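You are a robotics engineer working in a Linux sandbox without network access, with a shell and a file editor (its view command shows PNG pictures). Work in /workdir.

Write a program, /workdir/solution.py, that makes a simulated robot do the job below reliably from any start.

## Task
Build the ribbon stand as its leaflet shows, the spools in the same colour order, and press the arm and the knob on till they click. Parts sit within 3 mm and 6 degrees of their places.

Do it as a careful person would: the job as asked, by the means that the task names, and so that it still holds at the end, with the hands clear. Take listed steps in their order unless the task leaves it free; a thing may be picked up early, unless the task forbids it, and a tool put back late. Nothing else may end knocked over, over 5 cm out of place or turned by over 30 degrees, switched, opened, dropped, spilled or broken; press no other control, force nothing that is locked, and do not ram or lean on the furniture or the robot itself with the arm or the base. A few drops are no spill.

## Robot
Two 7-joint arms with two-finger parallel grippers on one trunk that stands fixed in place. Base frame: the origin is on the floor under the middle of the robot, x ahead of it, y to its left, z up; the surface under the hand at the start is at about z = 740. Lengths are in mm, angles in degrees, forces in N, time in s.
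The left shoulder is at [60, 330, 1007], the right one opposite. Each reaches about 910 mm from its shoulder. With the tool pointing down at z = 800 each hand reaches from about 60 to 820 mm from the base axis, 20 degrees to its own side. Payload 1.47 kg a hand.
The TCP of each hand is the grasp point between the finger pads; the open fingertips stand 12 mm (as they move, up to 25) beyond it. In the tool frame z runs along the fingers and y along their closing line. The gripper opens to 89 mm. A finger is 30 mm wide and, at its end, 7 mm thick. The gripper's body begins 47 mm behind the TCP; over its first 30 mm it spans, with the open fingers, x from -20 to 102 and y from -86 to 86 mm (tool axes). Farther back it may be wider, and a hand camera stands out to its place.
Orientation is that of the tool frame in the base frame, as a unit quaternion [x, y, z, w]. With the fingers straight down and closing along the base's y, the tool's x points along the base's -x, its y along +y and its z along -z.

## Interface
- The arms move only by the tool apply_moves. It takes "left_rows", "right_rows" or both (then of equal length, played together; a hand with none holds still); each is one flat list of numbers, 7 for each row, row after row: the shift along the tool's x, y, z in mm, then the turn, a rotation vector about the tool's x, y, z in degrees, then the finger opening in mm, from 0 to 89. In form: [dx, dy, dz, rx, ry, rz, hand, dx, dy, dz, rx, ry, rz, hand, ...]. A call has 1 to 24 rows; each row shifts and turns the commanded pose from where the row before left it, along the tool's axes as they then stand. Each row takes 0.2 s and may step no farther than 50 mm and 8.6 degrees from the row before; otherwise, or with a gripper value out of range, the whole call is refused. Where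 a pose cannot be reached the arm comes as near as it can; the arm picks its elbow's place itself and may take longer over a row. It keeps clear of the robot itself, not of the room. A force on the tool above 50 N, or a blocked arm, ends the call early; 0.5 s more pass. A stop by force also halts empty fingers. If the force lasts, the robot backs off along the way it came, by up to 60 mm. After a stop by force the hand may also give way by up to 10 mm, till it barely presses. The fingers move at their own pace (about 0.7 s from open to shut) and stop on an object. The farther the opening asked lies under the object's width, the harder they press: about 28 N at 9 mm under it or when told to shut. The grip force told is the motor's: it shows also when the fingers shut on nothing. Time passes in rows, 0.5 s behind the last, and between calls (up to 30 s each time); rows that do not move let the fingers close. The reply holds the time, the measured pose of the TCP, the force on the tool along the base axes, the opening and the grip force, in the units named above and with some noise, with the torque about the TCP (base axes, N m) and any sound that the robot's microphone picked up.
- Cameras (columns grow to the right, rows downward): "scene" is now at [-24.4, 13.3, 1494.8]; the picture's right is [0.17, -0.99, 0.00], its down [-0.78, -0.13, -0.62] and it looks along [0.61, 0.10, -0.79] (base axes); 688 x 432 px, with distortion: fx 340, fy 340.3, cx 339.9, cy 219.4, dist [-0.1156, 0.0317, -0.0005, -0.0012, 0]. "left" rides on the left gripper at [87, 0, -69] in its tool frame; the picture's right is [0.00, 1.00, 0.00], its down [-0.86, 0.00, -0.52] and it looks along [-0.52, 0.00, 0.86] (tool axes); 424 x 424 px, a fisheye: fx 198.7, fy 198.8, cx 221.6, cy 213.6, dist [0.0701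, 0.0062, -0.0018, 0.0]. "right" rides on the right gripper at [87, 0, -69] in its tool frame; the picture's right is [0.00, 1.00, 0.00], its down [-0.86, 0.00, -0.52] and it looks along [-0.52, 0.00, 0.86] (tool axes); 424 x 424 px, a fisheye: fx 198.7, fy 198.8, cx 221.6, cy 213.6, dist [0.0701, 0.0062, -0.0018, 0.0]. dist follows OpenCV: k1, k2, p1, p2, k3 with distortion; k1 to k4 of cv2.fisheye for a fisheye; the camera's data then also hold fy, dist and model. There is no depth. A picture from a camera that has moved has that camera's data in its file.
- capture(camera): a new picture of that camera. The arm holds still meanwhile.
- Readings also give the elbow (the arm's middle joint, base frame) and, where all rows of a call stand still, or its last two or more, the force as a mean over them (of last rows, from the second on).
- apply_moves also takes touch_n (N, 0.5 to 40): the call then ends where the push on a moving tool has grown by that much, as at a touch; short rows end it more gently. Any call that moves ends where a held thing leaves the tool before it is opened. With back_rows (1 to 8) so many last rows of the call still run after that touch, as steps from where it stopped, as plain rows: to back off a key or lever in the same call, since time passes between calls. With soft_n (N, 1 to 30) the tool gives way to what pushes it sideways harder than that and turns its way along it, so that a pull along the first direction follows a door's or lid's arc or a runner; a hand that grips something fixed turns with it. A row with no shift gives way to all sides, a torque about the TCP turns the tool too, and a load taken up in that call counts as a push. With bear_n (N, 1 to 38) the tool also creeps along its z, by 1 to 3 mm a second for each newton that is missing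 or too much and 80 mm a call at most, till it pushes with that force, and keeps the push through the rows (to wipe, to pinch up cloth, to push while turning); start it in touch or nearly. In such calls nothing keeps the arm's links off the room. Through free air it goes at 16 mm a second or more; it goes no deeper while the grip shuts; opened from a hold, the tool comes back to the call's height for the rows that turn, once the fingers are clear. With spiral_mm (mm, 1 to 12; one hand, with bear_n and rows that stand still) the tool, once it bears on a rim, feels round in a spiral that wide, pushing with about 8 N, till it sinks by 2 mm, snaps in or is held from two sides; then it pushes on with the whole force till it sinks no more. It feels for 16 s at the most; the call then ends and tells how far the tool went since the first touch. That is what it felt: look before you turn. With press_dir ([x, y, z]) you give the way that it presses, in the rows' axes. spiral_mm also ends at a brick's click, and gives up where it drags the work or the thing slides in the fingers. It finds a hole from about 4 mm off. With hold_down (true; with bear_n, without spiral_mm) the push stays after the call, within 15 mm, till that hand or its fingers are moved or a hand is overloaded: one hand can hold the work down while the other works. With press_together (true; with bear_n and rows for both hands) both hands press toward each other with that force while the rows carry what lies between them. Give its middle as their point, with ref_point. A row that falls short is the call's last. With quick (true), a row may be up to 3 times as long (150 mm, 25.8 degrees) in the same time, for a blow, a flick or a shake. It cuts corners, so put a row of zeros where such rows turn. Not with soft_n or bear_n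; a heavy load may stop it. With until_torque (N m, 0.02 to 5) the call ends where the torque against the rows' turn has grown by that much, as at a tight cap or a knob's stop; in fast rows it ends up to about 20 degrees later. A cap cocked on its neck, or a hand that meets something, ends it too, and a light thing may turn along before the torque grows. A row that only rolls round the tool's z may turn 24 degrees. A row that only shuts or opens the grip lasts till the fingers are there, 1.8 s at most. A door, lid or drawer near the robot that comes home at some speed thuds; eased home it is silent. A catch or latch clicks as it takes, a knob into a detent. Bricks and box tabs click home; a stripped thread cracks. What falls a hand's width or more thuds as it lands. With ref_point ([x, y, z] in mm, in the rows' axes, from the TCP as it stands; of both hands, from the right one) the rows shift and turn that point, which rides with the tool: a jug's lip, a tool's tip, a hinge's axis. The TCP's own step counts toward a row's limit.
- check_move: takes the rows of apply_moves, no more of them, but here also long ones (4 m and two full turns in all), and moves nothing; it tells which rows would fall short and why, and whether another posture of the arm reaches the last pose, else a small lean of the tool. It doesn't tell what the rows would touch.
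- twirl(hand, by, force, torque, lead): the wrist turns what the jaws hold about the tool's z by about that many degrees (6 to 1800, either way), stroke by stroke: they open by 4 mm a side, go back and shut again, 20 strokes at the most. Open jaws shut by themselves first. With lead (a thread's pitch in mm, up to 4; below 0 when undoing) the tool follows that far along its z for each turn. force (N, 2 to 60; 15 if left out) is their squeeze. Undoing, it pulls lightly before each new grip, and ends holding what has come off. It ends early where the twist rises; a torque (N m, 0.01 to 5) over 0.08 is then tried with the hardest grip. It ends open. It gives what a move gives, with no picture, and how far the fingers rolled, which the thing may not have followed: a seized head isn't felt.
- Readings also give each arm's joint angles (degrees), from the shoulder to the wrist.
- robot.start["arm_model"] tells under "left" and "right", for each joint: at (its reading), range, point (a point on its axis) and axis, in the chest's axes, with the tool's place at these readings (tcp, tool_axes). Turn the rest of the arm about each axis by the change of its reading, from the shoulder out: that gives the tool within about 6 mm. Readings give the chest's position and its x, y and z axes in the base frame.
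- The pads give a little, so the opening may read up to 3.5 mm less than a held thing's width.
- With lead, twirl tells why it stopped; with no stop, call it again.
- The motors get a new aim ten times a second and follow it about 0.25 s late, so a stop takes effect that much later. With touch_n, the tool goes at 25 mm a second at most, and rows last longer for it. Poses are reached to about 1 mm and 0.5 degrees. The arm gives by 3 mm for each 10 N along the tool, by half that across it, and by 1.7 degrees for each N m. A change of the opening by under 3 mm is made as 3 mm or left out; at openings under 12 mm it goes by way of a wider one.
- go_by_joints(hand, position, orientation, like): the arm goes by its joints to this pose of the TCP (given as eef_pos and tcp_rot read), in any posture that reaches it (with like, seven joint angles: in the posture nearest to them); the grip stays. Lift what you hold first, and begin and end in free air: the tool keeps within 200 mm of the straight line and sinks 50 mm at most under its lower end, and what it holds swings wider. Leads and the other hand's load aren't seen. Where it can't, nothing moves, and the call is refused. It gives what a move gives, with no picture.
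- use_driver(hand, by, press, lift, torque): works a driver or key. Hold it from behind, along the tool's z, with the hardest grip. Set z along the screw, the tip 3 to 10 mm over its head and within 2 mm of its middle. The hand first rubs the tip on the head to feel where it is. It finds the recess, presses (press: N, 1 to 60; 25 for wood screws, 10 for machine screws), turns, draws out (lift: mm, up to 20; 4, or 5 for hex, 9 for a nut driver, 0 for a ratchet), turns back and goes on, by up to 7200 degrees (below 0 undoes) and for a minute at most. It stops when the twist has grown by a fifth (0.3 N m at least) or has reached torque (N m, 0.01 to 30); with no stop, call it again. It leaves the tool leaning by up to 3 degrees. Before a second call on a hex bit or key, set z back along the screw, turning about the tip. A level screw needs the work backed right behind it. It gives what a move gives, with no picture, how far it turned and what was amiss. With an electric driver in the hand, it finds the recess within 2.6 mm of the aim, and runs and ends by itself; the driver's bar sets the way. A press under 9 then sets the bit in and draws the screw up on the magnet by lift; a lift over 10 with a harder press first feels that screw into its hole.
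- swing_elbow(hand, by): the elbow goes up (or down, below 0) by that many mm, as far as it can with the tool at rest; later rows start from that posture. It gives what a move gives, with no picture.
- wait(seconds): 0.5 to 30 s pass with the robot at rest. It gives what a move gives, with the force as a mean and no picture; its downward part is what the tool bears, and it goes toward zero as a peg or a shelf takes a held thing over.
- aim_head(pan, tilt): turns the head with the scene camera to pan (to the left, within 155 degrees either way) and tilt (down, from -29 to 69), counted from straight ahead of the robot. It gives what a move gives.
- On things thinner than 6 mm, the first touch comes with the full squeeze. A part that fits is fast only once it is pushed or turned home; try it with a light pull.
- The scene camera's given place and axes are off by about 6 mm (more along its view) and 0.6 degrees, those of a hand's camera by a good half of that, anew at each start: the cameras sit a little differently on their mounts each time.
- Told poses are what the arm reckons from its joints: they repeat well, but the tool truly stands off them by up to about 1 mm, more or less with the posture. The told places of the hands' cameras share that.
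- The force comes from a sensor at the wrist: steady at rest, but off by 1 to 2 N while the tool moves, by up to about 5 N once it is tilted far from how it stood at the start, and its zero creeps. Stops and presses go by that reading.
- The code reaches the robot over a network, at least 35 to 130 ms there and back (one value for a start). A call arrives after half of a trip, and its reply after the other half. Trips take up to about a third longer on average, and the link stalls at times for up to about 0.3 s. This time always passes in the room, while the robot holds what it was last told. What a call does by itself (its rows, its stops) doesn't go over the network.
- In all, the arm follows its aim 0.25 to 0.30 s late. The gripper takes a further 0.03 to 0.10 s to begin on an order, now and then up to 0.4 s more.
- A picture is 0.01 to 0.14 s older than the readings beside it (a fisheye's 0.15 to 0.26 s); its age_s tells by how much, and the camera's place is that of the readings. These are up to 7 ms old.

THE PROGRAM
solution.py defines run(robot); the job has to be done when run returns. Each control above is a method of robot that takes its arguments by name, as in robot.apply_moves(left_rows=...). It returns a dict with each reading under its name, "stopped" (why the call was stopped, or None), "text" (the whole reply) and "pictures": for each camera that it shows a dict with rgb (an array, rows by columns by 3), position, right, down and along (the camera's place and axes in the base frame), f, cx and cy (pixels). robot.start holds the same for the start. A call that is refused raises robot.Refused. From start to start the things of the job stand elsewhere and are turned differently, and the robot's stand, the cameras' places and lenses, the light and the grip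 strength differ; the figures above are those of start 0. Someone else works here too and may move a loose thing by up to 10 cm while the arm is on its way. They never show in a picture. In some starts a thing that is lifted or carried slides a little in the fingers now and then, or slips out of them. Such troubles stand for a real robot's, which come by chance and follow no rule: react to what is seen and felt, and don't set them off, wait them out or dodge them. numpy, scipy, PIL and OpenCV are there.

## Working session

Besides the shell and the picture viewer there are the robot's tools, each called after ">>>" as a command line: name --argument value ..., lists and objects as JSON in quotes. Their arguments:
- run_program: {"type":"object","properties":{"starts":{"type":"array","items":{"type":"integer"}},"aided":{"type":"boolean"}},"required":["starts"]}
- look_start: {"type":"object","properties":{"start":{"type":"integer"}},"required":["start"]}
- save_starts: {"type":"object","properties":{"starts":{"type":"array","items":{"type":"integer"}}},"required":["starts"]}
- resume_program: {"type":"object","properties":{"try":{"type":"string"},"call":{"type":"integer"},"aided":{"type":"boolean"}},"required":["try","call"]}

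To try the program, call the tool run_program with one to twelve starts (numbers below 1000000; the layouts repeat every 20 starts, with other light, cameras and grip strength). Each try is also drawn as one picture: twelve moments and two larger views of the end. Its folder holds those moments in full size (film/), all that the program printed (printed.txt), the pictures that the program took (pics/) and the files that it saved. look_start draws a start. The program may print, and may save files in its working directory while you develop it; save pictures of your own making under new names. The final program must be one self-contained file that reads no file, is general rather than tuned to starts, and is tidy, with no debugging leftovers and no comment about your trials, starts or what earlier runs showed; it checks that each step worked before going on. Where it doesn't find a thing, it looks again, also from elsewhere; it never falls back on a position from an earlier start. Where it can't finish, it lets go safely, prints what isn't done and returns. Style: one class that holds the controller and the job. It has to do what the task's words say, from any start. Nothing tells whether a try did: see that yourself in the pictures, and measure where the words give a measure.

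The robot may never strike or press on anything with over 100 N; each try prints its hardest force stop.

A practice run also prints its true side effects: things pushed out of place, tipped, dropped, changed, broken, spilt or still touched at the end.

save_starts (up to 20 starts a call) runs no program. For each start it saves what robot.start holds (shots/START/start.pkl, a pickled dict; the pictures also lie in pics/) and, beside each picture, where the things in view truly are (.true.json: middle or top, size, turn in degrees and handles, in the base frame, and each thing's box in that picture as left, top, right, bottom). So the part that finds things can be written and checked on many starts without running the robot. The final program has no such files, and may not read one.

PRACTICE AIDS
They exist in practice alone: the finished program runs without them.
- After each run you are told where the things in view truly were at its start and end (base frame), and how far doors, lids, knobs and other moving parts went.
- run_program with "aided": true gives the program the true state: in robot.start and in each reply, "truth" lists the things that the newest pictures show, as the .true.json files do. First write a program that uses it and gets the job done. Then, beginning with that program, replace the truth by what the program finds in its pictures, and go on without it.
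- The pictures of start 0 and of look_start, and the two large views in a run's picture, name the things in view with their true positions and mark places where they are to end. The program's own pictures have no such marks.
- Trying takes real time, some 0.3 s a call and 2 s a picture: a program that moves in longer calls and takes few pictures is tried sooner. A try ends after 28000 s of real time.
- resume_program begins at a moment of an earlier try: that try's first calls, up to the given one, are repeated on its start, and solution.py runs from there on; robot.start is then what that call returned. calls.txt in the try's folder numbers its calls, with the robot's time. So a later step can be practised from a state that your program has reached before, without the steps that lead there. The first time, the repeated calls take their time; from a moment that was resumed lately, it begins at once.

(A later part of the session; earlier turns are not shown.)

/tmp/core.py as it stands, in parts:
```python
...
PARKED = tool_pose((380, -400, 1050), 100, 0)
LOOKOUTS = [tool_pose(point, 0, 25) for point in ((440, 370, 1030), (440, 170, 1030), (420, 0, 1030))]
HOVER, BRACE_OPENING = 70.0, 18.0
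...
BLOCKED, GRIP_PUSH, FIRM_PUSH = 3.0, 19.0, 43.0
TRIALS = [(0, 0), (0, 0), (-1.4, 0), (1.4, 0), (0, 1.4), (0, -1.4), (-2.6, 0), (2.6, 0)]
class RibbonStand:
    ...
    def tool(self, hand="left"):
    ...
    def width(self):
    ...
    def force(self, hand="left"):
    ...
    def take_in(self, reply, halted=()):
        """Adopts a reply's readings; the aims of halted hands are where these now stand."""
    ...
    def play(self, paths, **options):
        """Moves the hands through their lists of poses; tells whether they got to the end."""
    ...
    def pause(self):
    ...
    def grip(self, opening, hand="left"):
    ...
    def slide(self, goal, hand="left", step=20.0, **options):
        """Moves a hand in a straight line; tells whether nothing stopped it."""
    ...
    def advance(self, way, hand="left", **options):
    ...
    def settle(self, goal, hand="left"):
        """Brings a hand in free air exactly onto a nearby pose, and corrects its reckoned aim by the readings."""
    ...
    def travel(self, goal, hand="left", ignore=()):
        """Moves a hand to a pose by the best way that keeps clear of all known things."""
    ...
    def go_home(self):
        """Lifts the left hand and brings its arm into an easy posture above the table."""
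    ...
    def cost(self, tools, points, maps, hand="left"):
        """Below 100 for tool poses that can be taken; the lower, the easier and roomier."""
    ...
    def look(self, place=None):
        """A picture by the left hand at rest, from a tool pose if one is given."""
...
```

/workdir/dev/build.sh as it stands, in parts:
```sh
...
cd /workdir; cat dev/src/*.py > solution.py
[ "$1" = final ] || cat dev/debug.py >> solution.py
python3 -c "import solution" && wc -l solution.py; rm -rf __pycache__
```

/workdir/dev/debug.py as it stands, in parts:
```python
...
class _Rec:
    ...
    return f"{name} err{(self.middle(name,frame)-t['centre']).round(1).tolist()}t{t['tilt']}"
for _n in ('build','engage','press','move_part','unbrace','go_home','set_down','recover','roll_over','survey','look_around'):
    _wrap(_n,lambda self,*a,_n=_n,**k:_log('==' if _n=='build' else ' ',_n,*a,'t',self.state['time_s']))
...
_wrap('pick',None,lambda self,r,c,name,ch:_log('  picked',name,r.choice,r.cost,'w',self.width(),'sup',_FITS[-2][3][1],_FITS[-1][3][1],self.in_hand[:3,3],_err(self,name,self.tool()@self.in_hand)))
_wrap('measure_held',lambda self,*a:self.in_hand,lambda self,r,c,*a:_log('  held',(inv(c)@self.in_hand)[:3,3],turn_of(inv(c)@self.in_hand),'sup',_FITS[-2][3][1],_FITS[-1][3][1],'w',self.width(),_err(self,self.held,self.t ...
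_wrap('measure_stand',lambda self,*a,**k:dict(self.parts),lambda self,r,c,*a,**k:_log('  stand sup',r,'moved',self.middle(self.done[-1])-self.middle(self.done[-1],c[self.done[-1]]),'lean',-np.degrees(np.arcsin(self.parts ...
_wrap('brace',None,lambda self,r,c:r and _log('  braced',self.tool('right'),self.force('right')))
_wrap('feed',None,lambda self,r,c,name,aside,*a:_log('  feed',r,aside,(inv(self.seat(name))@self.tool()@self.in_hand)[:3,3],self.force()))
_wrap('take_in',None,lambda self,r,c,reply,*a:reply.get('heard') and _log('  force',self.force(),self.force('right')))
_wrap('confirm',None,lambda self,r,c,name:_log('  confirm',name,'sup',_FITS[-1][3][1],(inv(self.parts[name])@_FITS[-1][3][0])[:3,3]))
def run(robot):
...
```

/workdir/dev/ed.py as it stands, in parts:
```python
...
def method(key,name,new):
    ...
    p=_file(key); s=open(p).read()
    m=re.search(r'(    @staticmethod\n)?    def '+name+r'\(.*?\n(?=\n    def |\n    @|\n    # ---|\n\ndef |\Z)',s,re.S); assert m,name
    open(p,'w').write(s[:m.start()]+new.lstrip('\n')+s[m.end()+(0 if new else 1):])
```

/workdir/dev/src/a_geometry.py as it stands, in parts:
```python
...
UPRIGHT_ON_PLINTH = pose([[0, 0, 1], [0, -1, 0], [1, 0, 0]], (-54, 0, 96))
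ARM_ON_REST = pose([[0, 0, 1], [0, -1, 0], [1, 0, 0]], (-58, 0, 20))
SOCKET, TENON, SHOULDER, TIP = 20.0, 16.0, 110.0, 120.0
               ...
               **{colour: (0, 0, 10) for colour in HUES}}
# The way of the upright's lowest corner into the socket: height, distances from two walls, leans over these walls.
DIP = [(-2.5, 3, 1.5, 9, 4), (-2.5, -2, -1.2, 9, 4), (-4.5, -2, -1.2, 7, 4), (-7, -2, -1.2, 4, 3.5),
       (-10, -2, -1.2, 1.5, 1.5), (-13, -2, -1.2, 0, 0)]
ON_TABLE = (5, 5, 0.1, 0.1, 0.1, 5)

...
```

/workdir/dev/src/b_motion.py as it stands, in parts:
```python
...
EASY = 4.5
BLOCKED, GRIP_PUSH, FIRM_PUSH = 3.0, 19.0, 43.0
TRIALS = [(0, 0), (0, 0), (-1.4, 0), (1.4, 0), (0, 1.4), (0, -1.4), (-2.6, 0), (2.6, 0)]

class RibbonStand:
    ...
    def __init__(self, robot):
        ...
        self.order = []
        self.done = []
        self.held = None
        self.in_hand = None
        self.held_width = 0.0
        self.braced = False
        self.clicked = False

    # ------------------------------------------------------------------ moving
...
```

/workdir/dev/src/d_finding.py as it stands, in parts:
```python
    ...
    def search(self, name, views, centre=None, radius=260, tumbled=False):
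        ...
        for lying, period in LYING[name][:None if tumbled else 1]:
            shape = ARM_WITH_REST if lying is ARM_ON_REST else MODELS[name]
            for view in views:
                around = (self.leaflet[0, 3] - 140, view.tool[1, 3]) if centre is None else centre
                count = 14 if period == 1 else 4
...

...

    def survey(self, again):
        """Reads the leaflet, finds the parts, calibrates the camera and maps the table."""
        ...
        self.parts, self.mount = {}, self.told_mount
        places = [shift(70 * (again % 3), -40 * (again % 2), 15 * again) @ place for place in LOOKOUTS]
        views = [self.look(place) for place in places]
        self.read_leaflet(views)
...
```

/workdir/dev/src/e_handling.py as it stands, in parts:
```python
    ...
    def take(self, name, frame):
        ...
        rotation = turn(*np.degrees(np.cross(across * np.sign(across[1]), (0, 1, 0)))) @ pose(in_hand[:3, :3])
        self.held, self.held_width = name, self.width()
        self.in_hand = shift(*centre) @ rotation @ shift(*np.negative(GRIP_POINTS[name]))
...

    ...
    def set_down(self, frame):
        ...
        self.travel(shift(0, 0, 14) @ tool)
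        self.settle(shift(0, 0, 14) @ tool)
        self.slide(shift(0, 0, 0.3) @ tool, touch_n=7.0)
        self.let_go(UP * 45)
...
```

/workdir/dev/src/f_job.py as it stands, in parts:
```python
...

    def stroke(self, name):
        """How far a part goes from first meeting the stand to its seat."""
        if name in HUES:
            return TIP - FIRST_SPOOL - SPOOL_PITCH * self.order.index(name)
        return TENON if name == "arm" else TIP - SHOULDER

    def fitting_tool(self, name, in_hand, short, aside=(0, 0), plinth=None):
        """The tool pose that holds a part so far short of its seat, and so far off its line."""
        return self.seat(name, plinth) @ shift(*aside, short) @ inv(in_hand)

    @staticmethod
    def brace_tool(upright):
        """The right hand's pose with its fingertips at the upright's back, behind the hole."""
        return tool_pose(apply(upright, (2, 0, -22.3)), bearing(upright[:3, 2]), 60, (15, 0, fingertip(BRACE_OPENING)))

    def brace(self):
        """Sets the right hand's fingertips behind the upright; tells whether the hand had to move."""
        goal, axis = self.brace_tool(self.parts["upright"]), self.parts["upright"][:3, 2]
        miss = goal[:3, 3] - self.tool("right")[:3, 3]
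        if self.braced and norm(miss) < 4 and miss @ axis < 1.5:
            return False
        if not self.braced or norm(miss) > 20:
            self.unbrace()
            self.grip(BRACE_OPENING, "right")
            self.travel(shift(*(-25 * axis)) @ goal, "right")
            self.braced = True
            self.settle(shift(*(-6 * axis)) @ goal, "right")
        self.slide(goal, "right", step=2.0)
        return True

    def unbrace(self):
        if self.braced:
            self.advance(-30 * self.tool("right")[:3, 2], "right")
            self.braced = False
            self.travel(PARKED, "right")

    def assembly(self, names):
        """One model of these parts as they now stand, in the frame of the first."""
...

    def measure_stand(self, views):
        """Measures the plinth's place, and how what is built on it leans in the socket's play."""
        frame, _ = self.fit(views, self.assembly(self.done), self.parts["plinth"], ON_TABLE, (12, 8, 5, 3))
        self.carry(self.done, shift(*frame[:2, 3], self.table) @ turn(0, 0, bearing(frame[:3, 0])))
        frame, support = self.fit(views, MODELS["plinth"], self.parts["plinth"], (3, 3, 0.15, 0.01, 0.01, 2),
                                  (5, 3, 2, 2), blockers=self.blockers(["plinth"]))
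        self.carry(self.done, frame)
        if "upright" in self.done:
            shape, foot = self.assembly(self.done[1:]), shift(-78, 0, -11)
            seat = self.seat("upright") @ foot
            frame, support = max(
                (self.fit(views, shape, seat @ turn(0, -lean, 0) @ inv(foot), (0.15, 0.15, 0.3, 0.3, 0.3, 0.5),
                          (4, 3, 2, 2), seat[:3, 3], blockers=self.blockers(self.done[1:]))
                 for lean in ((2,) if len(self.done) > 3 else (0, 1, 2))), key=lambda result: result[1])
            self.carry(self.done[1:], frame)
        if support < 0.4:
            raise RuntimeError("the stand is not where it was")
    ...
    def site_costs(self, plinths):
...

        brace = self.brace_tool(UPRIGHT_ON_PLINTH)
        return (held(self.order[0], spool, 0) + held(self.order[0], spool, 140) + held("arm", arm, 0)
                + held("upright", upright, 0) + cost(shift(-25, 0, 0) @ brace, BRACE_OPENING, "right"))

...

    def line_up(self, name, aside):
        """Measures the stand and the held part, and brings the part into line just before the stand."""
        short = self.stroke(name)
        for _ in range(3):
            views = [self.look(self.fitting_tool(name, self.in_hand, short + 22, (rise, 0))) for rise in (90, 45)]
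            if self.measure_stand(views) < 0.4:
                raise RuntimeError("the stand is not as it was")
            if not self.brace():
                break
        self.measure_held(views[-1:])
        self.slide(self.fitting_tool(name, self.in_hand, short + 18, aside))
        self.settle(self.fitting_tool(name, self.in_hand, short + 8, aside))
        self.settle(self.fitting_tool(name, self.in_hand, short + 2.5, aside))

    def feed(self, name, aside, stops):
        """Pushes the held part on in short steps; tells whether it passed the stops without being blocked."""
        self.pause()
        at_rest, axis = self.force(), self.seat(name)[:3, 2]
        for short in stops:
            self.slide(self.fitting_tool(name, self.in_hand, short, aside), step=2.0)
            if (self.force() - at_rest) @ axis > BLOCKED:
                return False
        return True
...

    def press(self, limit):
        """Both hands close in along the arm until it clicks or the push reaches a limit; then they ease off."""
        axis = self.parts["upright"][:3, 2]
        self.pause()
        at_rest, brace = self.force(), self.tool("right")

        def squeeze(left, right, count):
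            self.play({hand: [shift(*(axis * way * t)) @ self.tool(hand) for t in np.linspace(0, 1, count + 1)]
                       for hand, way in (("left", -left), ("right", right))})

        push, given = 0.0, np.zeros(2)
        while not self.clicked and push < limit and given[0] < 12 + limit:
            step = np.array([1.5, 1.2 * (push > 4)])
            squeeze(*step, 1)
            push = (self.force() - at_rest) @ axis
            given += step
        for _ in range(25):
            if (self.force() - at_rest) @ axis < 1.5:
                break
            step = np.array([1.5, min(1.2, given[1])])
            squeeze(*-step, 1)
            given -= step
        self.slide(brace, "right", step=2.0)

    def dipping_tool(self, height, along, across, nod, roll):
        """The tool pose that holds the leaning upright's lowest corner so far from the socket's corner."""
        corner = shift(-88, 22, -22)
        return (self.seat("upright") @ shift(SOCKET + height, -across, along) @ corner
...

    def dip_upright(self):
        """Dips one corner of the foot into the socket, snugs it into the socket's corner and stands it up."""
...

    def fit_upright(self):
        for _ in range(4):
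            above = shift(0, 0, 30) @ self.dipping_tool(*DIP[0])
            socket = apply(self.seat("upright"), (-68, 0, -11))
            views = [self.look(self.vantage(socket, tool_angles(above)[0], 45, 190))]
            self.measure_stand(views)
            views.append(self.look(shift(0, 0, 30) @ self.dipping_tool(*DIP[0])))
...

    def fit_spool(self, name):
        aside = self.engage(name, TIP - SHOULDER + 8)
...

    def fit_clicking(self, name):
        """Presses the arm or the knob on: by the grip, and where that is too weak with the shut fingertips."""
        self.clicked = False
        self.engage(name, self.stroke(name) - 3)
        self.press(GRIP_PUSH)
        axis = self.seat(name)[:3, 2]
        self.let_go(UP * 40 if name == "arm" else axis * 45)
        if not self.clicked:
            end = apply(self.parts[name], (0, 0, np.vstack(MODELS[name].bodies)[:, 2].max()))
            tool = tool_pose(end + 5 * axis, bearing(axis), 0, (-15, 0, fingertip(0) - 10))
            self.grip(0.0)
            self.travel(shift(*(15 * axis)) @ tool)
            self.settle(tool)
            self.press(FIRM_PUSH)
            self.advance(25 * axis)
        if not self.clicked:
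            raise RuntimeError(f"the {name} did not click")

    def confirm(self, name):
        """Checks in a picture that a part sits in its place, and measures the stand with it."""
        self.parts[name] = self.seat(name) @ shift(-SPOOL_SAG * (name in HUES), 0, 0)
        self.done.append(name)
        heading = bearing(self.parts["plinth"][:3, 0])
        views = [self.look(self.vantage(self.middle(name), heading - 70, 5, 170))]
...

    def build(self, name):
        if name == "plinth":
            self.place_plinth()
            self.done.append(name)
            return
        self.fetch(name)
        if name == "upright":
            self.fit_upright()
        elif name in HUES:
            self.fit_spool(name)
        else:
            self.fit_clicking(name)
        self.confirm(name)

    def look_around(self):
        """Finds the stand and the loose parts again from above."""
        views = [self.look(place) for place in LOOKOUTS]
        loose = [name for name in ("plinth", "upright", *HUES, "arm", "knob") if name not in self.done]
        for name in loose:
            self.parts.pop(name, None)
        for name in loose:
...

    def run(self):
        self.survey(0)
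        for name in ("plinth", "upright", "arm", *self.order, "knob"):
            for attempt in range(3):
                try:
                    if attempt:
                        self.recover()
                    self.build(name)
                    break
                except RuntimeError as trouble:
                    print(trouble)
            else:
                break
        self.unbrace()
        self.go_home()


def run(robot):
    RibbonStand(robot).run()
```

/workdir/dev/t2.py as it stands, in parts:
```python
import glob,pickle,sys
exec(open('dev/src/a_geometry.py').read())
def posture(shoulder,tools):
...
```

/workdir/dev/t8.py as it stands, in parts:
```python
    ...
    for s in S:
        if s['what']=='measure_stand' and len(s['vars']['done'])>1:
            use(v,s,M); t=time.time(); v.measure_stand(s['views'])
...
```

```bash
cd /workdir && dev/C 16 12 208 233 | cut -c1-120; dev/C 16 12 645 684 | awk '{print $1,$5,$7,$11,$13,$14}'; dev/L 16 0 'held' | head -2
```

```text
208 apply 1 285.4 [698.9,79.7,851.5] F [0.6,0.0,-1.1] M [-0.06,0.12,-0.03] w 12.0  
209 wait 1 286.5 [699.0,79.7,851.7] F [0.7,-0.1,-1.0] M [-0.02,0.11,-0.04] w 12.0  
210 apply 2 287.5 [699.0,77.0,851.8] F [0.9,0.0,-1.2] M [-0.08,0.17,-0.05] w 12.0  
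211 apply 2 288.6 [698.1,75.0,851.6] F [0.9,0.6,0.6] M [-0.18,0.15,-0.04] w 12.0  
212 apply 2 289.6 [697.1,71.5,851.1] F [1.7,1.0,0.5] M [-0.2,0.16,0.0] w 12.0  
213 apply 2 290.6 [697.1,68.6,850.7] F [-0.1,0.2,0.7] M [-0.2,0.12,-0.05] w 12.0  
214 apply 1 291.5 [697.5,67.4,850.9] F [1.1,0.6,-0.7] M [-0.14,0.16,-0.04] w 12.0  
215 apply 2 292.6 [696.4,63.9,851.5] F [0.6,0.5,-1.8] M [-0.05,0.1,-0.03] w 12.0  
216 wait 1 293.6 [696.4,63.8,851.5] F [0.5,0.4,-1.7] M [-0.01,0.09,-0.03] w 12.0  
217 apply 1 294.6 [696.4,63.4,851.4] F [1.1,1.7,-1.3] M [-0.02,0.08,-0.01] w 12.0 R [-0.6,-1.7,-1.4]  
218 apply 1 295.5 [696.3,63.1,851.5] F [1.1,3.0,-1.0] M [-0.06,0.07,0.0] w 12.0 R [-0.8,-2.6,-1.7]  
219 apply 1 296.3 [696.4,62.4,851.5] F [1.1,4.5,-0.8] M [-0.05,0.07,-0.02] w 12.0 R [-1.1,-3.7,-1.6]  
220 apply 1 297.2 [696.8,61.9,851.8] F [0.9,5.6,-0.6] M [-0.04,0.06,-0.04] w 12.0 R [-1.3,-5.0,-1.1]  
221 apply 1 298.0 [696.9,62.1,851.6] F [1.7,7.0,-1.2] M [0.01,0.05,-0.01] w 12.0 R [-1.7,-6.5,-0.8]  
222 apply 1 298.9 [697.1,62.0,851.8] F [2.2,8.4,-0.8] M [0.01,0.05,0.0] w 12.0 R [-3.0,-8.0,-0.2]  
223 apply 1 299.7 [697.2,61.8,851.9] F [2.2,9.7,-0.5] M [0.01,0.03,0.01] w 12.0 R [-3.2,-9.0,-0.2]  
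224 apply 1 300.6 [697.9,61.4,852.2] F [2.5,11.2,-0.3] M [0.13,0.05,-0.15] w 12.0 R [-3.0,-9.9,-0.3]  snap
225 apply 1 301.4 [698.0,61.4,852.1] F [1.7,10.2,0.5] M [0.14,0.03,-0.13] w 12.0 R [-1.2,-8.0,-0.8]  
226 apply 1 302.3 [697.5,61.8,851.9] F [2.7,7.3,-1.4] M [0.11,0.02,-0.05] w 12.0 R [-1.7,-6.9,-1.0]  
227 apply 1 303.1 [697.2,61.8,851.9] F [1.8,6.8,-0.9] M [0.15,0.0,-0.11] w 12.0 R [-0.4,-5.5,-1.4]  
228 apply 1 304.0 [696.9,61.8,851.7] F [1.9,5.2,-0.9] M [0.14,0.04,-0.1] w 12.0 R [-0.3,-3.8,-1.6]  
229 apply 1 304.8 [696.0,62.3,851.5] F [1.7,3.6,-1.4] M [0.06,0.03,-0.03] w 12.0 R [-0.3,-2.7,-1.6]  
230 apply 1 305.7 [696.1,62.4,851.4] F [1.5,2.8,-1.5] M [0.06,0.04,-0.03] w 12.0 R [-0.4,-2.4,-1.5]  
231 apply 1 306.5 [696.2,62.7,851.1] F [1.1,1.8,-1.5] M [0.01,0.05,-0.02] w 12.0 R [-0.3,-1.8,-1.6]  
232 apply 1 307.4 [696.2,62.8,851.1] F [0.4,1.9,-1.5] M [-0.02,0.02,-0.06] w 12.0 R [0.3,-2.2,-1.7]  
233 apply 1 308.4 [695.7,62.8,851.2] F [0.4,0.1,-1.1] M [-0.09,0.07,-0.02] w 24.4  
645 [714.7,163.7,836.6] [1.5,-0.1,-1.9] 25.2  
646 [714.4,164.6,838.2] [1.4,-0.3,-1.8] 25.2  
647 [714.4,164.7,838.1] [1.4,-0.2,-1.7] 25.2  
648 [713.7,161.1,837.7] [1.2,-0.3,-1.7] 25.2  
649 [713.2,159.4,837.8] [1.7,-0.4,-1.8] 25.2  
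650 [713.0,156.9,838.0] [1.7,-0.2,-1.7] 25.2  
651 [712.4,156.0,837.9] [2.1,1.3,0.1] 25.2  
652 [712.3,156.0,837.8] [2.9,1.9,0.7] 25.2  
653 [712.4,155.9,838.0] [2.0,3.1,0.0] 25.2 [0.2,-1.0,-1.5] 
654 [712.4,155.9,838.0] [2.3,4.8,0.8] 25.2 [0.1,-1.2,-1.5] 
655 [712.1,154.4,837.7] [2.7,4.4,0.3] 25.2 [-0.1,-2.0,-1.9] 
656 [711.3,149.1,838.6] [2.6,-0.3,0.6] 25.2 [-0.2,-2.7,-1.8] 
657 [711.3,148.9,838.4] [2.5,1.1,1.1] 25.2 [-0.2,-2.9,-1.9] 
658 [711.6,148.8,838.4] [1.8,2.1,1.3] 25.2 [-0.2,-3.0,-2.1] 
659 [711.6,148.7,838.3] [2.3,3.7,1.4] 25.2 [-0.3,-3.2,-2.1] 
660 [711.2,148.2,838.3] [2.4,4.7,1.7] 25.2 [-0.2,-3.2,-2.1] 
661 [711.1,148.2,838.3] [3.2,6.4,1.9] 25.2 [-0.3,-3.2,-2.2] 
662 [711.0,148.0,838.3] [3.4,7.9,1.8] 25.2 [-1.7,-5.2,-1.4] 
663 [711.1,148.0,838.2] [3.2,8.8,1.4] 25.2 [-3.4,-7.1,-0.7] 
664 [711.3,147.9,838.2] [2.7,11.0,1.9] 25.2 [-3.4,-7.9,-0.7] 
665 [711.4,147.6,838.1] [3.1,12.1,1.9] 25.2 [-3.3,-9.7,-0.5] 
666 [711.2,147.6,838.1] [4.0,13.8,1.6] 25.2 [-5.0,-11.6,0.3] 
667 [711.2,147.3,838.1] [4.2,14.7,1.9] 25.2 [-5.2,-12.4,0.6] 
668 [711.3,146.8,838.5] [3.5,15.8,1.8] 25.2 [-5.3,-14.1,0.7] 
669 [711.3,146.5,838.5] [3.8,17.2,1.6] 25.2 [-6.3,-15.9,1.3] 
670 [711.1,146.3,838.5] [5.4,17.5,1.4] 25.2 [-6.8,-16.7,1.6] 
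671 [711.4,145.0,838.4] [4.5,18.1,1.9] 25.2 [-7.3,-18.4,2.0] snap
672 [711.4,145.0,838.4] [4.9,16.0,1.5] 25.2 [-6.7,-17.6,1.8] 
673 [711.2,145.1,838.4] [5.9,14.8,1.4] 25.2 [-4.9,-15.7,1.0] 
674 [711.2,145.1,838.4] [5.2,13.7,1.3] 25.2 [-3.1,-13.8,0.3] 
675 [711.2,145.0,838.3] [4.5,12.1,1.7] 25.2 [-2.7,-11.9,-0.3] 
676 [711.1,145.1,838.3] [4.7,10.1,1.6] 25.2 [-1.5,-10.0,-0.7] 
677 [711.0,145.0,838.2] [4.1,8.5,1.5] 25.2 [-0.8,-8.8,-2.2] 
678 [711.0,145.0,838.2] [3.7,7.6,1.6] 25.2 [-0.5,-7.9,-2.4] 
679 [711.1,144.9,838.2] [3.3,6.3,1.7] 25.2 [-0.4,-6.9,-2.6] 
680 [710.9,144.7,838.1] [3.5,4.1,2.0] 25.2 [-0.2,-5.5,-2.3] 
681 [710.8,144.7,838.1] [3.3,2.6,1.5] 25.2 [0.4,-4.4,-1.9] 
682 [710.7,144.7,838.1] [3.2,2.6,1.6] 25.2 [-0.5,-5.7,-2.6] 
683 [709.3,141.8,837.1] [1.2,-0.5,-1.8] 38.4  
684 [718.4,186.2,836.1] [1.3,-0.2,-1.8] 38.4  
 127 held [-0.41,-0.09,-0.19] [0.06,-2.58,0.02] sup 0.57 0.72 w 43.90 upright err[-1.3,-0.3,-0]t82
 201 held [-0.14,0.37,0.59] [0.09,0.6,-0.01] sup 0.59 0.59 w 11.50 arm err[0.9,0.6,1.5]t89
```

```bash
cd /workdir && cat > /tmp/e.py <<'E'
import sys; sys.path.insert(0,'dev')
import numpy as np
from replay import recording
for s,rng,h in ((12,(215,232),80),(12,(650,682),80),(0,(218,250),75),(0,(780,810),75)):
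    d,st,calls=recording(16,s); a=np.array([np.cos(np.radians(h)),np.sin(np.radians(h)),0])
    R=[r for n,k,r in calls[rng[0]:rng[1]] if n=='apply_moves' and 'right_rows' in k]
    print(' '.join(f"{np.dot(r['left_ft_force'],a):.0f}/{-np.dot(r['right_ft_force'],a):.0f}:{(np.subtract(r['left_eef_pos'],r['right_eef_pos']))@a:.1f},{np.subtract(r['right_eef_pos'],R[0]['right_eef_pos'])@a:.1f}"+'*'*bool(r.get('heard')) for r in R))
E
python3 /tmp/e.py
```

```text
2/2:115.2,0.0 3/3:115.1,-0.2 5/4:115.0,-0.8 6/5:114.7,-0.9 7/7:114.7,-0.7 9/8:114.6,-0.6 10/9:114.4,-0.6 11/10:113.7,-0.2* 10/8:113.7,-0.2 8/7:113.8,-0.0 7/5:113.7,0.1 5/4:113.8,-0.1 4/3:114.0,0.0 3/2:114.1,0.1 2/2:114.1,0.4 2/2:114.1,0.5
3/1:201.2,0.0 5/1:201.3,-0.1 5/2:200.6,-1.0 0/3:195.2,-0.9 2/3:195.0,-0.9 2/3:194.9,-0.9 4/3:194.8,-0.9 5/3:194.3,-0.9 7/3:194.2,-0.9 8/5:194.1,-1.0 9/8:194.0,-0.8 11/8:193.9,-0.8 12/10:194.1,-1.3 14/12:194.0,-1.2 15/13:193.6,-1.1 16/15:193.3,-1.3 18/17:193.0,-1.3 18/18:192.8,-1.3 19/19:191.7,-1.4* 17/18:191.6,-1.4 16/16:191.7,-1.4 14/14:191.8,-1.5 13/12:191.6,-1.3 11/10:191.7,-1.4 9/9:191.7,-1.5 8/8:191.9,-1.7 7/7:191.8,-1.7 5/5:192.0,-2.1 3/4:192.2,-2.3 3/6:191.9,-2.0
1/1:114.1,0.0 3/2:114.0,-0.4 3/2:113.9,-0.4 5/3:114.1,-1.4 6/5:114.0,-0.8 8/7:113.6,-0.9 9/8:113.5,-0.9 11/9:113.4,-0.8 12/11:113.2,-0.9 14/13:113.2,-0.6 15/14:113.0,-0.9 17/16:112.9,-1.0 18/17:111.9,-0.5* 16/15:112.0,-0.4 15/13:112.0,-0.5 13/12:112.2,-0.5 11/10:112.3,-0.3 10/8:112.5,-0.0 8/7:112.5,-0.1 7/6:112.5,0.0 5/4:112.6,-0.0 4/2:112.4,0.2 2/2:112.4,0.5 2/1:112.6,0.7 -0/0:112.8,0.9 -1/0:113.3,0.6
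2/1:200.2,0.0 3/1:200.2,0.0 3/1:198.7,-0.3 1/1:195.4,0.0 2/1:193.9,0.0 3/1:193.8,0.0 4/1:193.7,0.0 5/1:193.2,0.0 6/3:192.7,-0.0 7/5:192.5,0.0 9/6:192.5,0.0 11/8:192.0,0.1 11/9:191.1,0.4* 10/6:191.2,0.3 8/5:191.1,0.2 6/4:191.4,0.2 5/3:191.7,-0.1 3/2:191.7,-0.1 2/2:191.5,-0.1 1/2:191.5,-0.1
```

```bash
cd /workdir
cat > /tmp/p.py <<'E'
import sys; sys.path.insert(0,'dev')
from ed import *
s=open('dev/src/a_geometry.py').read()
a=s.index("# The way of the upright's lowest"); b=s.index('ON_TABLE =')
open('dev/src/a_geometry.py','w').write(s[:a]+s[b:])
sub('a','ARM_ON_REST = pose','''LEANING = shift(-78, 0, -11) @ turn(0, -2, 0) @ shift(78, 0, 11)
ARM_ON_REST = pose''')
sub('b','BLOCKED, GRIP_PUSH, FIRM_PUSH = 3.0, 19.0, 43.0','BLOCKED, GRIP_PUSH, FIRM_PUSH = 8.0, 20.0, 43.0')
sub('b','TRIALS = [(0, 0), (0, 0), (-1.4, 0), (1.4, 0), (0, 1.4), (0, -1.4), (-2.6, 0), (2.6, 0)]',
 'TRIALS = [(0, 0), (0, 0), (-1.5, 0), (1.5, 0), (0, 1.5), (0, -1.5), (-3, 0), (3, 0)]\nATTEMPTS = 12')
method('f','stroke','''
    def stroke(self, name):
        """How far a part goes from first meeting the stand to its seat."""
        if name in HUES:
            return TIP - FIRST_SPOOL - SPOOL_PITCH * self.order.index(name)
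        return {"upright": SOCKET, "arm": TENON, "knob": TIP - SHOULDER}[name]

    def fitting_axes(self, name, plinth=None):
        """Two directions across a part's way onto the stand, and the way back from its seat, as columns."""
        return self.seat(name, plinth)[:3, :3][:, ::-1 if name == "upright" else 1]

    def short_of_seat(self, name, frame=None):
        """How far a part at a pose, or in the hand, still has to go."""
        frame = self.tool() @ self.in_hand if frame is None else frame
        return (frame - self.seat(name))[:3, 3] @ self.fitting_axes(name)[:, 2]
''')
method('f','fitting_tool','''
    def fitting_tool(self, name, in_hand, short, aside=(0, 0), plinth=None):
        """The tool pose that holds a part so far short of its seat, and so far off its line."""
        return shift(*(self.fitting_axes(name, plinth) @ [*aside, short])) @ self.seat(name, plinth) @ inv(in_hand)
''')
method('f','brace_tool','''
    @staticmethod
    def brace_tool(plinth):
        """The right hand's pose with its fingertips against the upright's back, behind the hole."""
        back = apply(plinth @ UPRIGHT_ON_PLINTH @ LEANING, (2, 0, -21.5))
        return tool_pose(back, bearing(plinth[:3, 0]), 60, (15, 0, fingertip(BRACE_OPENING)))
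''')
method('f','brace','''
    def brace(self):
        """Sets the right hand's fingertips behind the upright; tells whether the hand had to move."""
        goal, axis = self.brace_tool(self.parts["plinth"]), self.parts["plinth"][:3, 0]
        miss = apart(self.aim["right"], goal)[0]
        if self.braced and miss < 2.5:
            return False
        if not self.braced or miss > 20:
            self.unbrace()
            self.grip(BRACE_OPENING, "right")
            self.braced = True
            self.travel(shift(*(-30 * axis)) @ goal, "right")
            self.settle(shift(*(-9 * axis)) @ goal, "right")
        self.slide(goal, "right", step=2.0)
        return True
''')
method('f','unbrace','''
    def unbrace(self):
        if self.braced:
            self.advance(-30 * self.tool("right")[:3, 2], "right")
            self.travel(PARKED, "right")
            self.braced = False
''')
sub('f','self.brace_tool(UPRIGHT_ON_PLINTH)','self.brace_tool(np.eye(4))')
sub('f','cost(shift(-25, 0, 0) @ brace','cost(shift(-30, 0, 0) @ brace')
method('f','measure_stand','''
    def measure_stand(self, views):
        """Measures the plinth's place, and how what is built on it leans in the socket's play."""
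        frame, _ = self.fit(views, self.assembly(self.done), self.parts["plinth"], ON_TABLE, (12, 8, 5, 3))
        self.carry(self.done, shift(*frame[:2, 3], self.table) @ turn(0, 0, bearing(frame[:3, 0])))
        frame, support = self.fit(views, MODELS["plinth"], self.parts["plinth"], (3, 3, 0.15, 0.01, 0.01, 2),
                                  (5, 3, 2, 2), blockers=self.blockers(["plinth"]))
        self.carry(self.done, frame)
        if "upright" in self.done:
            top, seat = self.done[1:], self.seat("upright") @ LEANING
            frame, support = self.fit(views, self.assembly(top), seat, (0.4, 0.4, 0.3, 0.4, 0.4, 0.5), (6, 4, 3, 2, 2),
                                      apply(seat, (-78, 0, -11)), blockers=self.blockers(top))
            self.carry(top, frame)
        if support < 0.45:
            raise RuntimeError("the stand is not where it was")
''')
method('f','line_up','''
    def line_up(self, name, aside):
        """Measures the stand and the held part; tells whether the part came untouched to just before the stand."""
        short = self.stroke(name)
        for _ in range(3):
            if name == "upright":
                above = self.fitting_tool(name, self.in_hand, short + 28)
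                socket = apply(self.seat(name), (-68, 0, -11))
                places = [self.vantage(socket, tool_angles(above)[0], 45, 190), above]
            else:
                places = [self.fitting_tool(name, self.in_hand, short + 24, (rise, 0)) for rise in (90, 45)]
            views = [self.look(place) for place in places]
            self.measure_held(views[-1:])
            self.measure_stand(views)
            if name == "upright" or not self.brace():
                break
        self.settle(self.fitting_tool(name, self.in_hand, short + 22, aside))
        if not self.slide(self.fitting_tool(name, self.in_hand, short + 7, aside), touch_n=5.0):
            return False
        self.settle(self.fitting_tool(name, self.in_hand, short + 4, aside))
        return True
''')
method('f','feed','''
    def feed(self, name, aside, goal):
        """Pushes the held part on in short steps, giving way sideways; tells whether it came to the goal."""
        self.pause()
        at_rest, limit = self.force(), BLOCKED * (1.6 if name == "upright" else 1)
        for short in np.arange(self.short_of_seat(name) - 2, goal - 16, -2):
            self.slide(self.fitting_tool(name, self.in_hand, short, aside), step=1.5)
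            push = (self.force() - at_rest) @ self.fitting_axes(name)
            aside += 0.25 * (push[:2] - np.clip(push[:2], -0.7, 0.7))
            if self.short_of_seat(name) < goal:
                return True
            if push[2] > limit:
                break
        return False
''')
method('f','engage','''
    def engagements(self, name, depth):
        """Tries the held part on the measured line and beside it; yields each line on which it goes in by a depth."""
        for aside in np.array(TRIALS, float):
            if self.line_up(name, aside) and self.feed(name, aside, self.stroke(name) - depth):
                yield aside
            self.slide(self.fitting_tool(name, self.in_hand, self.stroke(name) + 24, aside), step=5.0)
        raise RuntimeError(f"the {name} does not go on")

    def ease(self, *hands):
        """Takes the push off: the aims go back to where the hands stand."""
        self.play({hand: [blend(self.aim[hand], self.tool(hand), share) for share in np.linspace(0.125, 1, 8)]
                   for hand in hands})
''')
method('f','press','''
    def press(self, limit):
        """Both hands close in along the arm until it clicks, the grip slips or the push reaches a limit."""
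        axis = self.parts["upright"][:3, 2]
        self.ease("left")
        at_rest, brace = self.force(), self.aim["right"]
        push, loaded_at = 0.0, self.tool()
        for _ in range(round(limit / 2) + 12):
            if self.clicked or push > limit or apart(loaded_at, self.tool())[0] > limit / 3:
                break
            self.play({hand: [shift(*(axis * way)) @ self.aim[hand]]
                       for hand, way in (("left", -2.2), ("right", 1.8 * (push > 3)))})
            push = (self.force() - at_rest) @ axis
            if push < BLOCKED:
                loaded_at = self.tool()
        self.ease("left", "right")
        self.slide(brace, "right", step=2.0)

    def borne(self, name):
        """Whether the stand bears the held part: with no push on it, it does not go down."""
        self.advance(self.fitting_axes(name)[:, 2] * 2)
        at_rest = self.force()
        self.advance(-4 * UP, step=2.0)
        resists = (self.force() - at_rest)[2] > 2
        self.advance(4 * UP, step=2.0)
        return resists
''')
method('f','dipping_tool',''); method('f','dip_upright','')
method('f','fit_upright','''
    def fit_upright(self):
        aside = next(self.engagements("upright", 5))
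        self.feed("upright", aside, 1.5)
        self.let_go(UP * 50)
''')
method('f','fit_spool','''
    def slide_spool(self, name, aside):
        """Slides the held spool along the arm to its seat and leaves it; tells whether it got there."""
        arrived = self.slide(self.fitting_tool(name, self.in_hand, self.allowance, aside), touch_n=7.0)
        if arrived or self.short_of_seat(name) < 6:
            self.let_go(self.seat(name)[:3, 2] * (self.stroke(name) + 24))
        return not self.held

    def fit_spool(self, name):
        next(aside for aside in self.engagements(name, TIP - SHOULDER + 8) if self.slide_spool(name, aside))

    def adjust_spool(self, name):
        """Measures where a spool sits on the arm, and takes hold of it again where it is off its seat."""
        for attempt in range(3):
            short = self.inspect(name)
            if abs(short) < 4:
                self.allowance -= 0.7 * short
            if abs(short) < 1.6 + 0.4 * attempt:
                return
            grasp = self.grasp(name, shift(0, 0, self.table), 0, 49)
            self.grip(grasp.opening)
            self.travel(self.fitting_tool(name, grasp.in_hand, self.stroke(name) + 30, (-SPOOL_SAG, 0)))
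            if self.slide(self.fitting_tool(name, grasp.in_hand, short + 2, (-SPOOL_SAG, 0)), touch_n=5.0):
                self.grip(0.0)
                self.advance(-short * self.seat(name)[:3, 2], touch_n=7.0)
                self.grip(grasp.opening)
            self.slide(self.fitting_tool(name, grasp.in_hand, self.stroke(name) + 30))
        raise RuntimeError(f"the {name} spool does not sit in its place")
''')
method('f','fit_clicking','''
    def fit_clicking(self, name):
        """Puts the arm or the knob on and presses it as hard as the grip allows."""
        self.clicked = False
        for _ in self.engagements(name, self.stroke(name) - 6):
            self.press(GRIP_PUSH)
            if self.clicked or self.borne(name):
                break
        self.let_go(UP * 40 if name == "arm" else self.seat(name)[:3, 2] * 45)

    def push_home(self, name, short):
        """Presses the arm or the knob on with the side of the shut fingertips."""
        self.brace()
        axis = self.seat(name)[:3, 2]
        end = apply(self.seat(name), UP * (np.vstack(MODELS[name].bodies)[:, 2].max() + max(short, 3)))
        self.grip(0.0)
        self.travel(tool_pose(end + 20 * axis, bearing(axis), 0, (-15, 0, fingertip(0) - 12)))
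        self.advance(-23 * axis, touch_n=4.0)
        self.press(FIRM_PUSH)
        self.advance(30 * axis)
        if not self.clicked:
            raise RuntimeError(f"the {name} did not click")
''')
method('f','confirm','''
    def inspect(self, name):
        """Looks whether a part is on the stand; gives how far it is short of its seat."""
        def hanging(short):
            return self.fitting_tool(name, np.eye(4), short, (-SPOOL_SAG * (name in HUES), 0))

        heading, middle = bearing(self.parts["plinth"][:3, 0]), self.middle(name, hanging(0))
        side, tilt = (0, -15) if name == "knob" else (-70, 5)
        self.parts.setdefault(name, hanging(0))
        views = [self.look(self.vantage(middle, heading + side, tilt, 170))]
        del self.parts[name]
        self.measure_stand(views, [(MODELS[name].solids, hanging(0))])
        frame, support = max(
            (self.fit(views, MODELS[name], hanging(short), (2, 2, 0.5, 1, 1, 1), blockers=self.blockers([name]))
             for short in np.arange(0, self.stroke(name) - 9, 8) if self.likeness(name, views, hanging(short)) > 0.4),
            key=lambda result: result[1], default=(None, 0))
        if support < 0.35:
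            raise RuntimeError(f"the {name} is not on the stand")
        short = self.short_of_seat(name, frame)
        self.parts[name] = hanging(short if name in HUES else 0)
        return short
''')
sub('f','''    def measure_stand(self, views):''','''    def measure_stand(self, views, hidden=()):''')
sub('f','''ON_TABLE, (12, 8, 5, 3))''','''ON_TABLE, (12, 8, 5, 3),
                            blockers=hidden)''')
sub('f','''blockers=self.blockers(["plinth"]))''','''blockers=[*hidden, *self.blockers(["plinth"])])''')
sub('f','''blockers=self.blockers(top))''','''blockers=[*hidden, *self.blockers(top)])''')
method('f','build','''
    def build(self, name):
        """Does one step of the leaflet; a part that is not on the table may already be on the stand."""
        if name == "plinth":
            self.place_plinth()
        else:
            if name in self.parts:
                self.fetch(name)
                {"upright": self.fit_upright, "arm": self.fit_clicking, "knob": self.fit_clicking}.get(
                    name, self.fit_spool)(name)
            if name in HUES:
                self.adjust_spool(name)
            else:
                short = self.inspect(name)
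                if name != "upright" and not self.clicked:
                    self.push_home(name, short)
                    self.inspect(name)
        self.clicked = False
        self.done.append(name)
''')
sub('f','''    def fit_upright(self):
        aside = next(self.engagements("upright", 5))
        self.feed("upright", aside, 1.5)
''','''    def fit_upright(self, name):
        self.feed(name, next(self.engagements(name, 5)), 1.5)
''')
method('f','look_around','''
    def look_around(self, attempt):
        """Finds the stand and the loose parts again from above."""
        if self.done == ["plinth"]:
            self.done = []
        loose = [name for name in ("plinth", "upright", *HUES, "arm", "knob") if name not in self.done]
        views = [self.look(place) for place in self.lookouts(attempt - 1)]
        for name in loose:
            self.parts.pop(name, None)
        if self.done:
            frame = self.search("plinth", views, self.middle("plinth"), 150)
            self.carry(self.done, self.parts["plinth"] if frame is None else frame)
        for tumbled, name in product((False, True), loose):
            frame = None if name in self.parts else self.search(name, views, tumbled=tumbled)
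            if frame is not None:
                self.note(name, frame)
        if "plinth" not in self.parts:
            raise RuntimeError("the plinth is not in sight")
''')
method('f','recover','''
    def withdraw(self):
        """Puts back what the left hand holds, and takes both hands clear of the work."""
        self.take_in(self.robot.wait(seconds=0.5), self.aim)
        self.unbrace()
        if self.held:
            self.advance(UP * 25, touch_n=8.0)
            self.set_down(self.picked_at @ self.in_hand)
        self.go_home()
        self.grip(89.0)
''')
method('f','run','''
    def run(self):
        for attempt in range(ATTEMPTS):
            try:
                if attempt:
                    self.withdraw()
                if self.steps:
                    self.look_around(attempt)
                else:
                    self.survey(attempt)
                    self.steps = ["plinth", "upright", "arm", *self.order, "knob"]
                for name in self.steps[len(self.done):]:
                    self.build(name)
                break
            except (RuntimeError, self.robot.Refused) as trouble:
                print(f"Trouble: {trouble}.")
        for _ in range(3):
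            try:
                self.withdraw()
                break
            except (RuntimeError, self.robot.Refused) as trouble:
                print(f"Trouble: {trouble}.")
        left = self.steps[len(self.done):] if self.steps else ["everything"]
        print(f"Not done: {', '.join(left)}." if left else "The ribbon stand is built.")
''')
sub('b','''        self.done = []
''','''        self.steps = []
        self.done = []
''')
sub('b','''        self.held_width = 0.0
''','''        self.held_width = 0.0
        self.picked_at = None
        self.allowance = 0.0
''')
sub('e','''        self.held, self.held_width = name, self.width()''','''        self.held, self.held_width, self.picked_at = name, self.width(), self.tool()''')
sub('e','''        self.settle(shift(0, 0, 14) @ tool)
''','')
sub('d','''        places = [shift(70 * (again % 3), -40 * (again % 2), 15 * again) @ place for place in LOOKOUTS]
''','''        places = self.lookouts(again)
''')
sub('d','''    def survey(self, again):''','''    @staticmethod
    def lookouts(again):
        """Tool poses that overlook the table, different ones each time."""
        return [shift(60 * (again % 3), -40 * (again % 2), 15 * (again % 4)) @ place for place in LOOKOUTS]

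    def survey(self, again):''')
sub('d','''            shape = ARM_WITH_REST if lying is ARM_ON_REST else MODELS[name]
''','''            shape = ARM_WITH_REST if lying is ARM_ON_REST else MODELS[name]
            shape = self.assembly(self.done) if name in self.done else shape
''')
s=open('dev/debug.py').read()
s=s.replace("'engage','press'","'push_home','withdraw','press'")
s=s.replace("_log('  stand sup',r,","_log('  stand sup',_FITS[-1][3][1],").replace("'sup',_FITS[-2][3][1],_FITS[-1][3][1],'w'","'sup',max(f[3][1] for f in _FITS[-7:]),'w'")
s=s.replace("_wrap('confirm',None,lambda self,r,c,name:_log('  confirm',name,'sup',_FITS[-1][3][1],(inv(self.parts[name])@_FITS[-1][3][0])[:3,3]))",
"_wrap('inspect',lambda self,name:len(_FITS),lambda self,r,c,name:_log('  inspect',name,'short',r,'sup',np.array([f[3][1] for f in _FITS[c:] if f[0]=='<genexpr>'][:4]),'allow',self.allowance,_err(self,name,self.parts[name])))\n_wrap('borne',None,lambda self,r,c,name:_log('  borne',r))\n_wrap('look_around',None,lambda self,r,c,*a:_log('  found',*[_err(self,n,f) or n for n,f in self.parts.items()]))")
s=s.replace("_log('  feed',r,aside,(inv(self.seat(name))@self.tool()@self.in_hand)[:3,3],self.force())","_log('  feed',r,aside,self.short_of_seat(name),self.force())")
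open('dev/debug.py','w').write(s)
E
python3 /tmp/p.py && bash dev/build.sh && python3 - <<'E'
exec(open('/workdir/dev/off.py').read())
print(apply(UPRIGHT_ON_PLINTH@LEANING,[(0,0,0),(0,0,120)]))
E
```

```text
1483 solution.py
[[-51.28454016   0.          95.56859004]
 [ 68.64235908   0.          91.38065044]]
```

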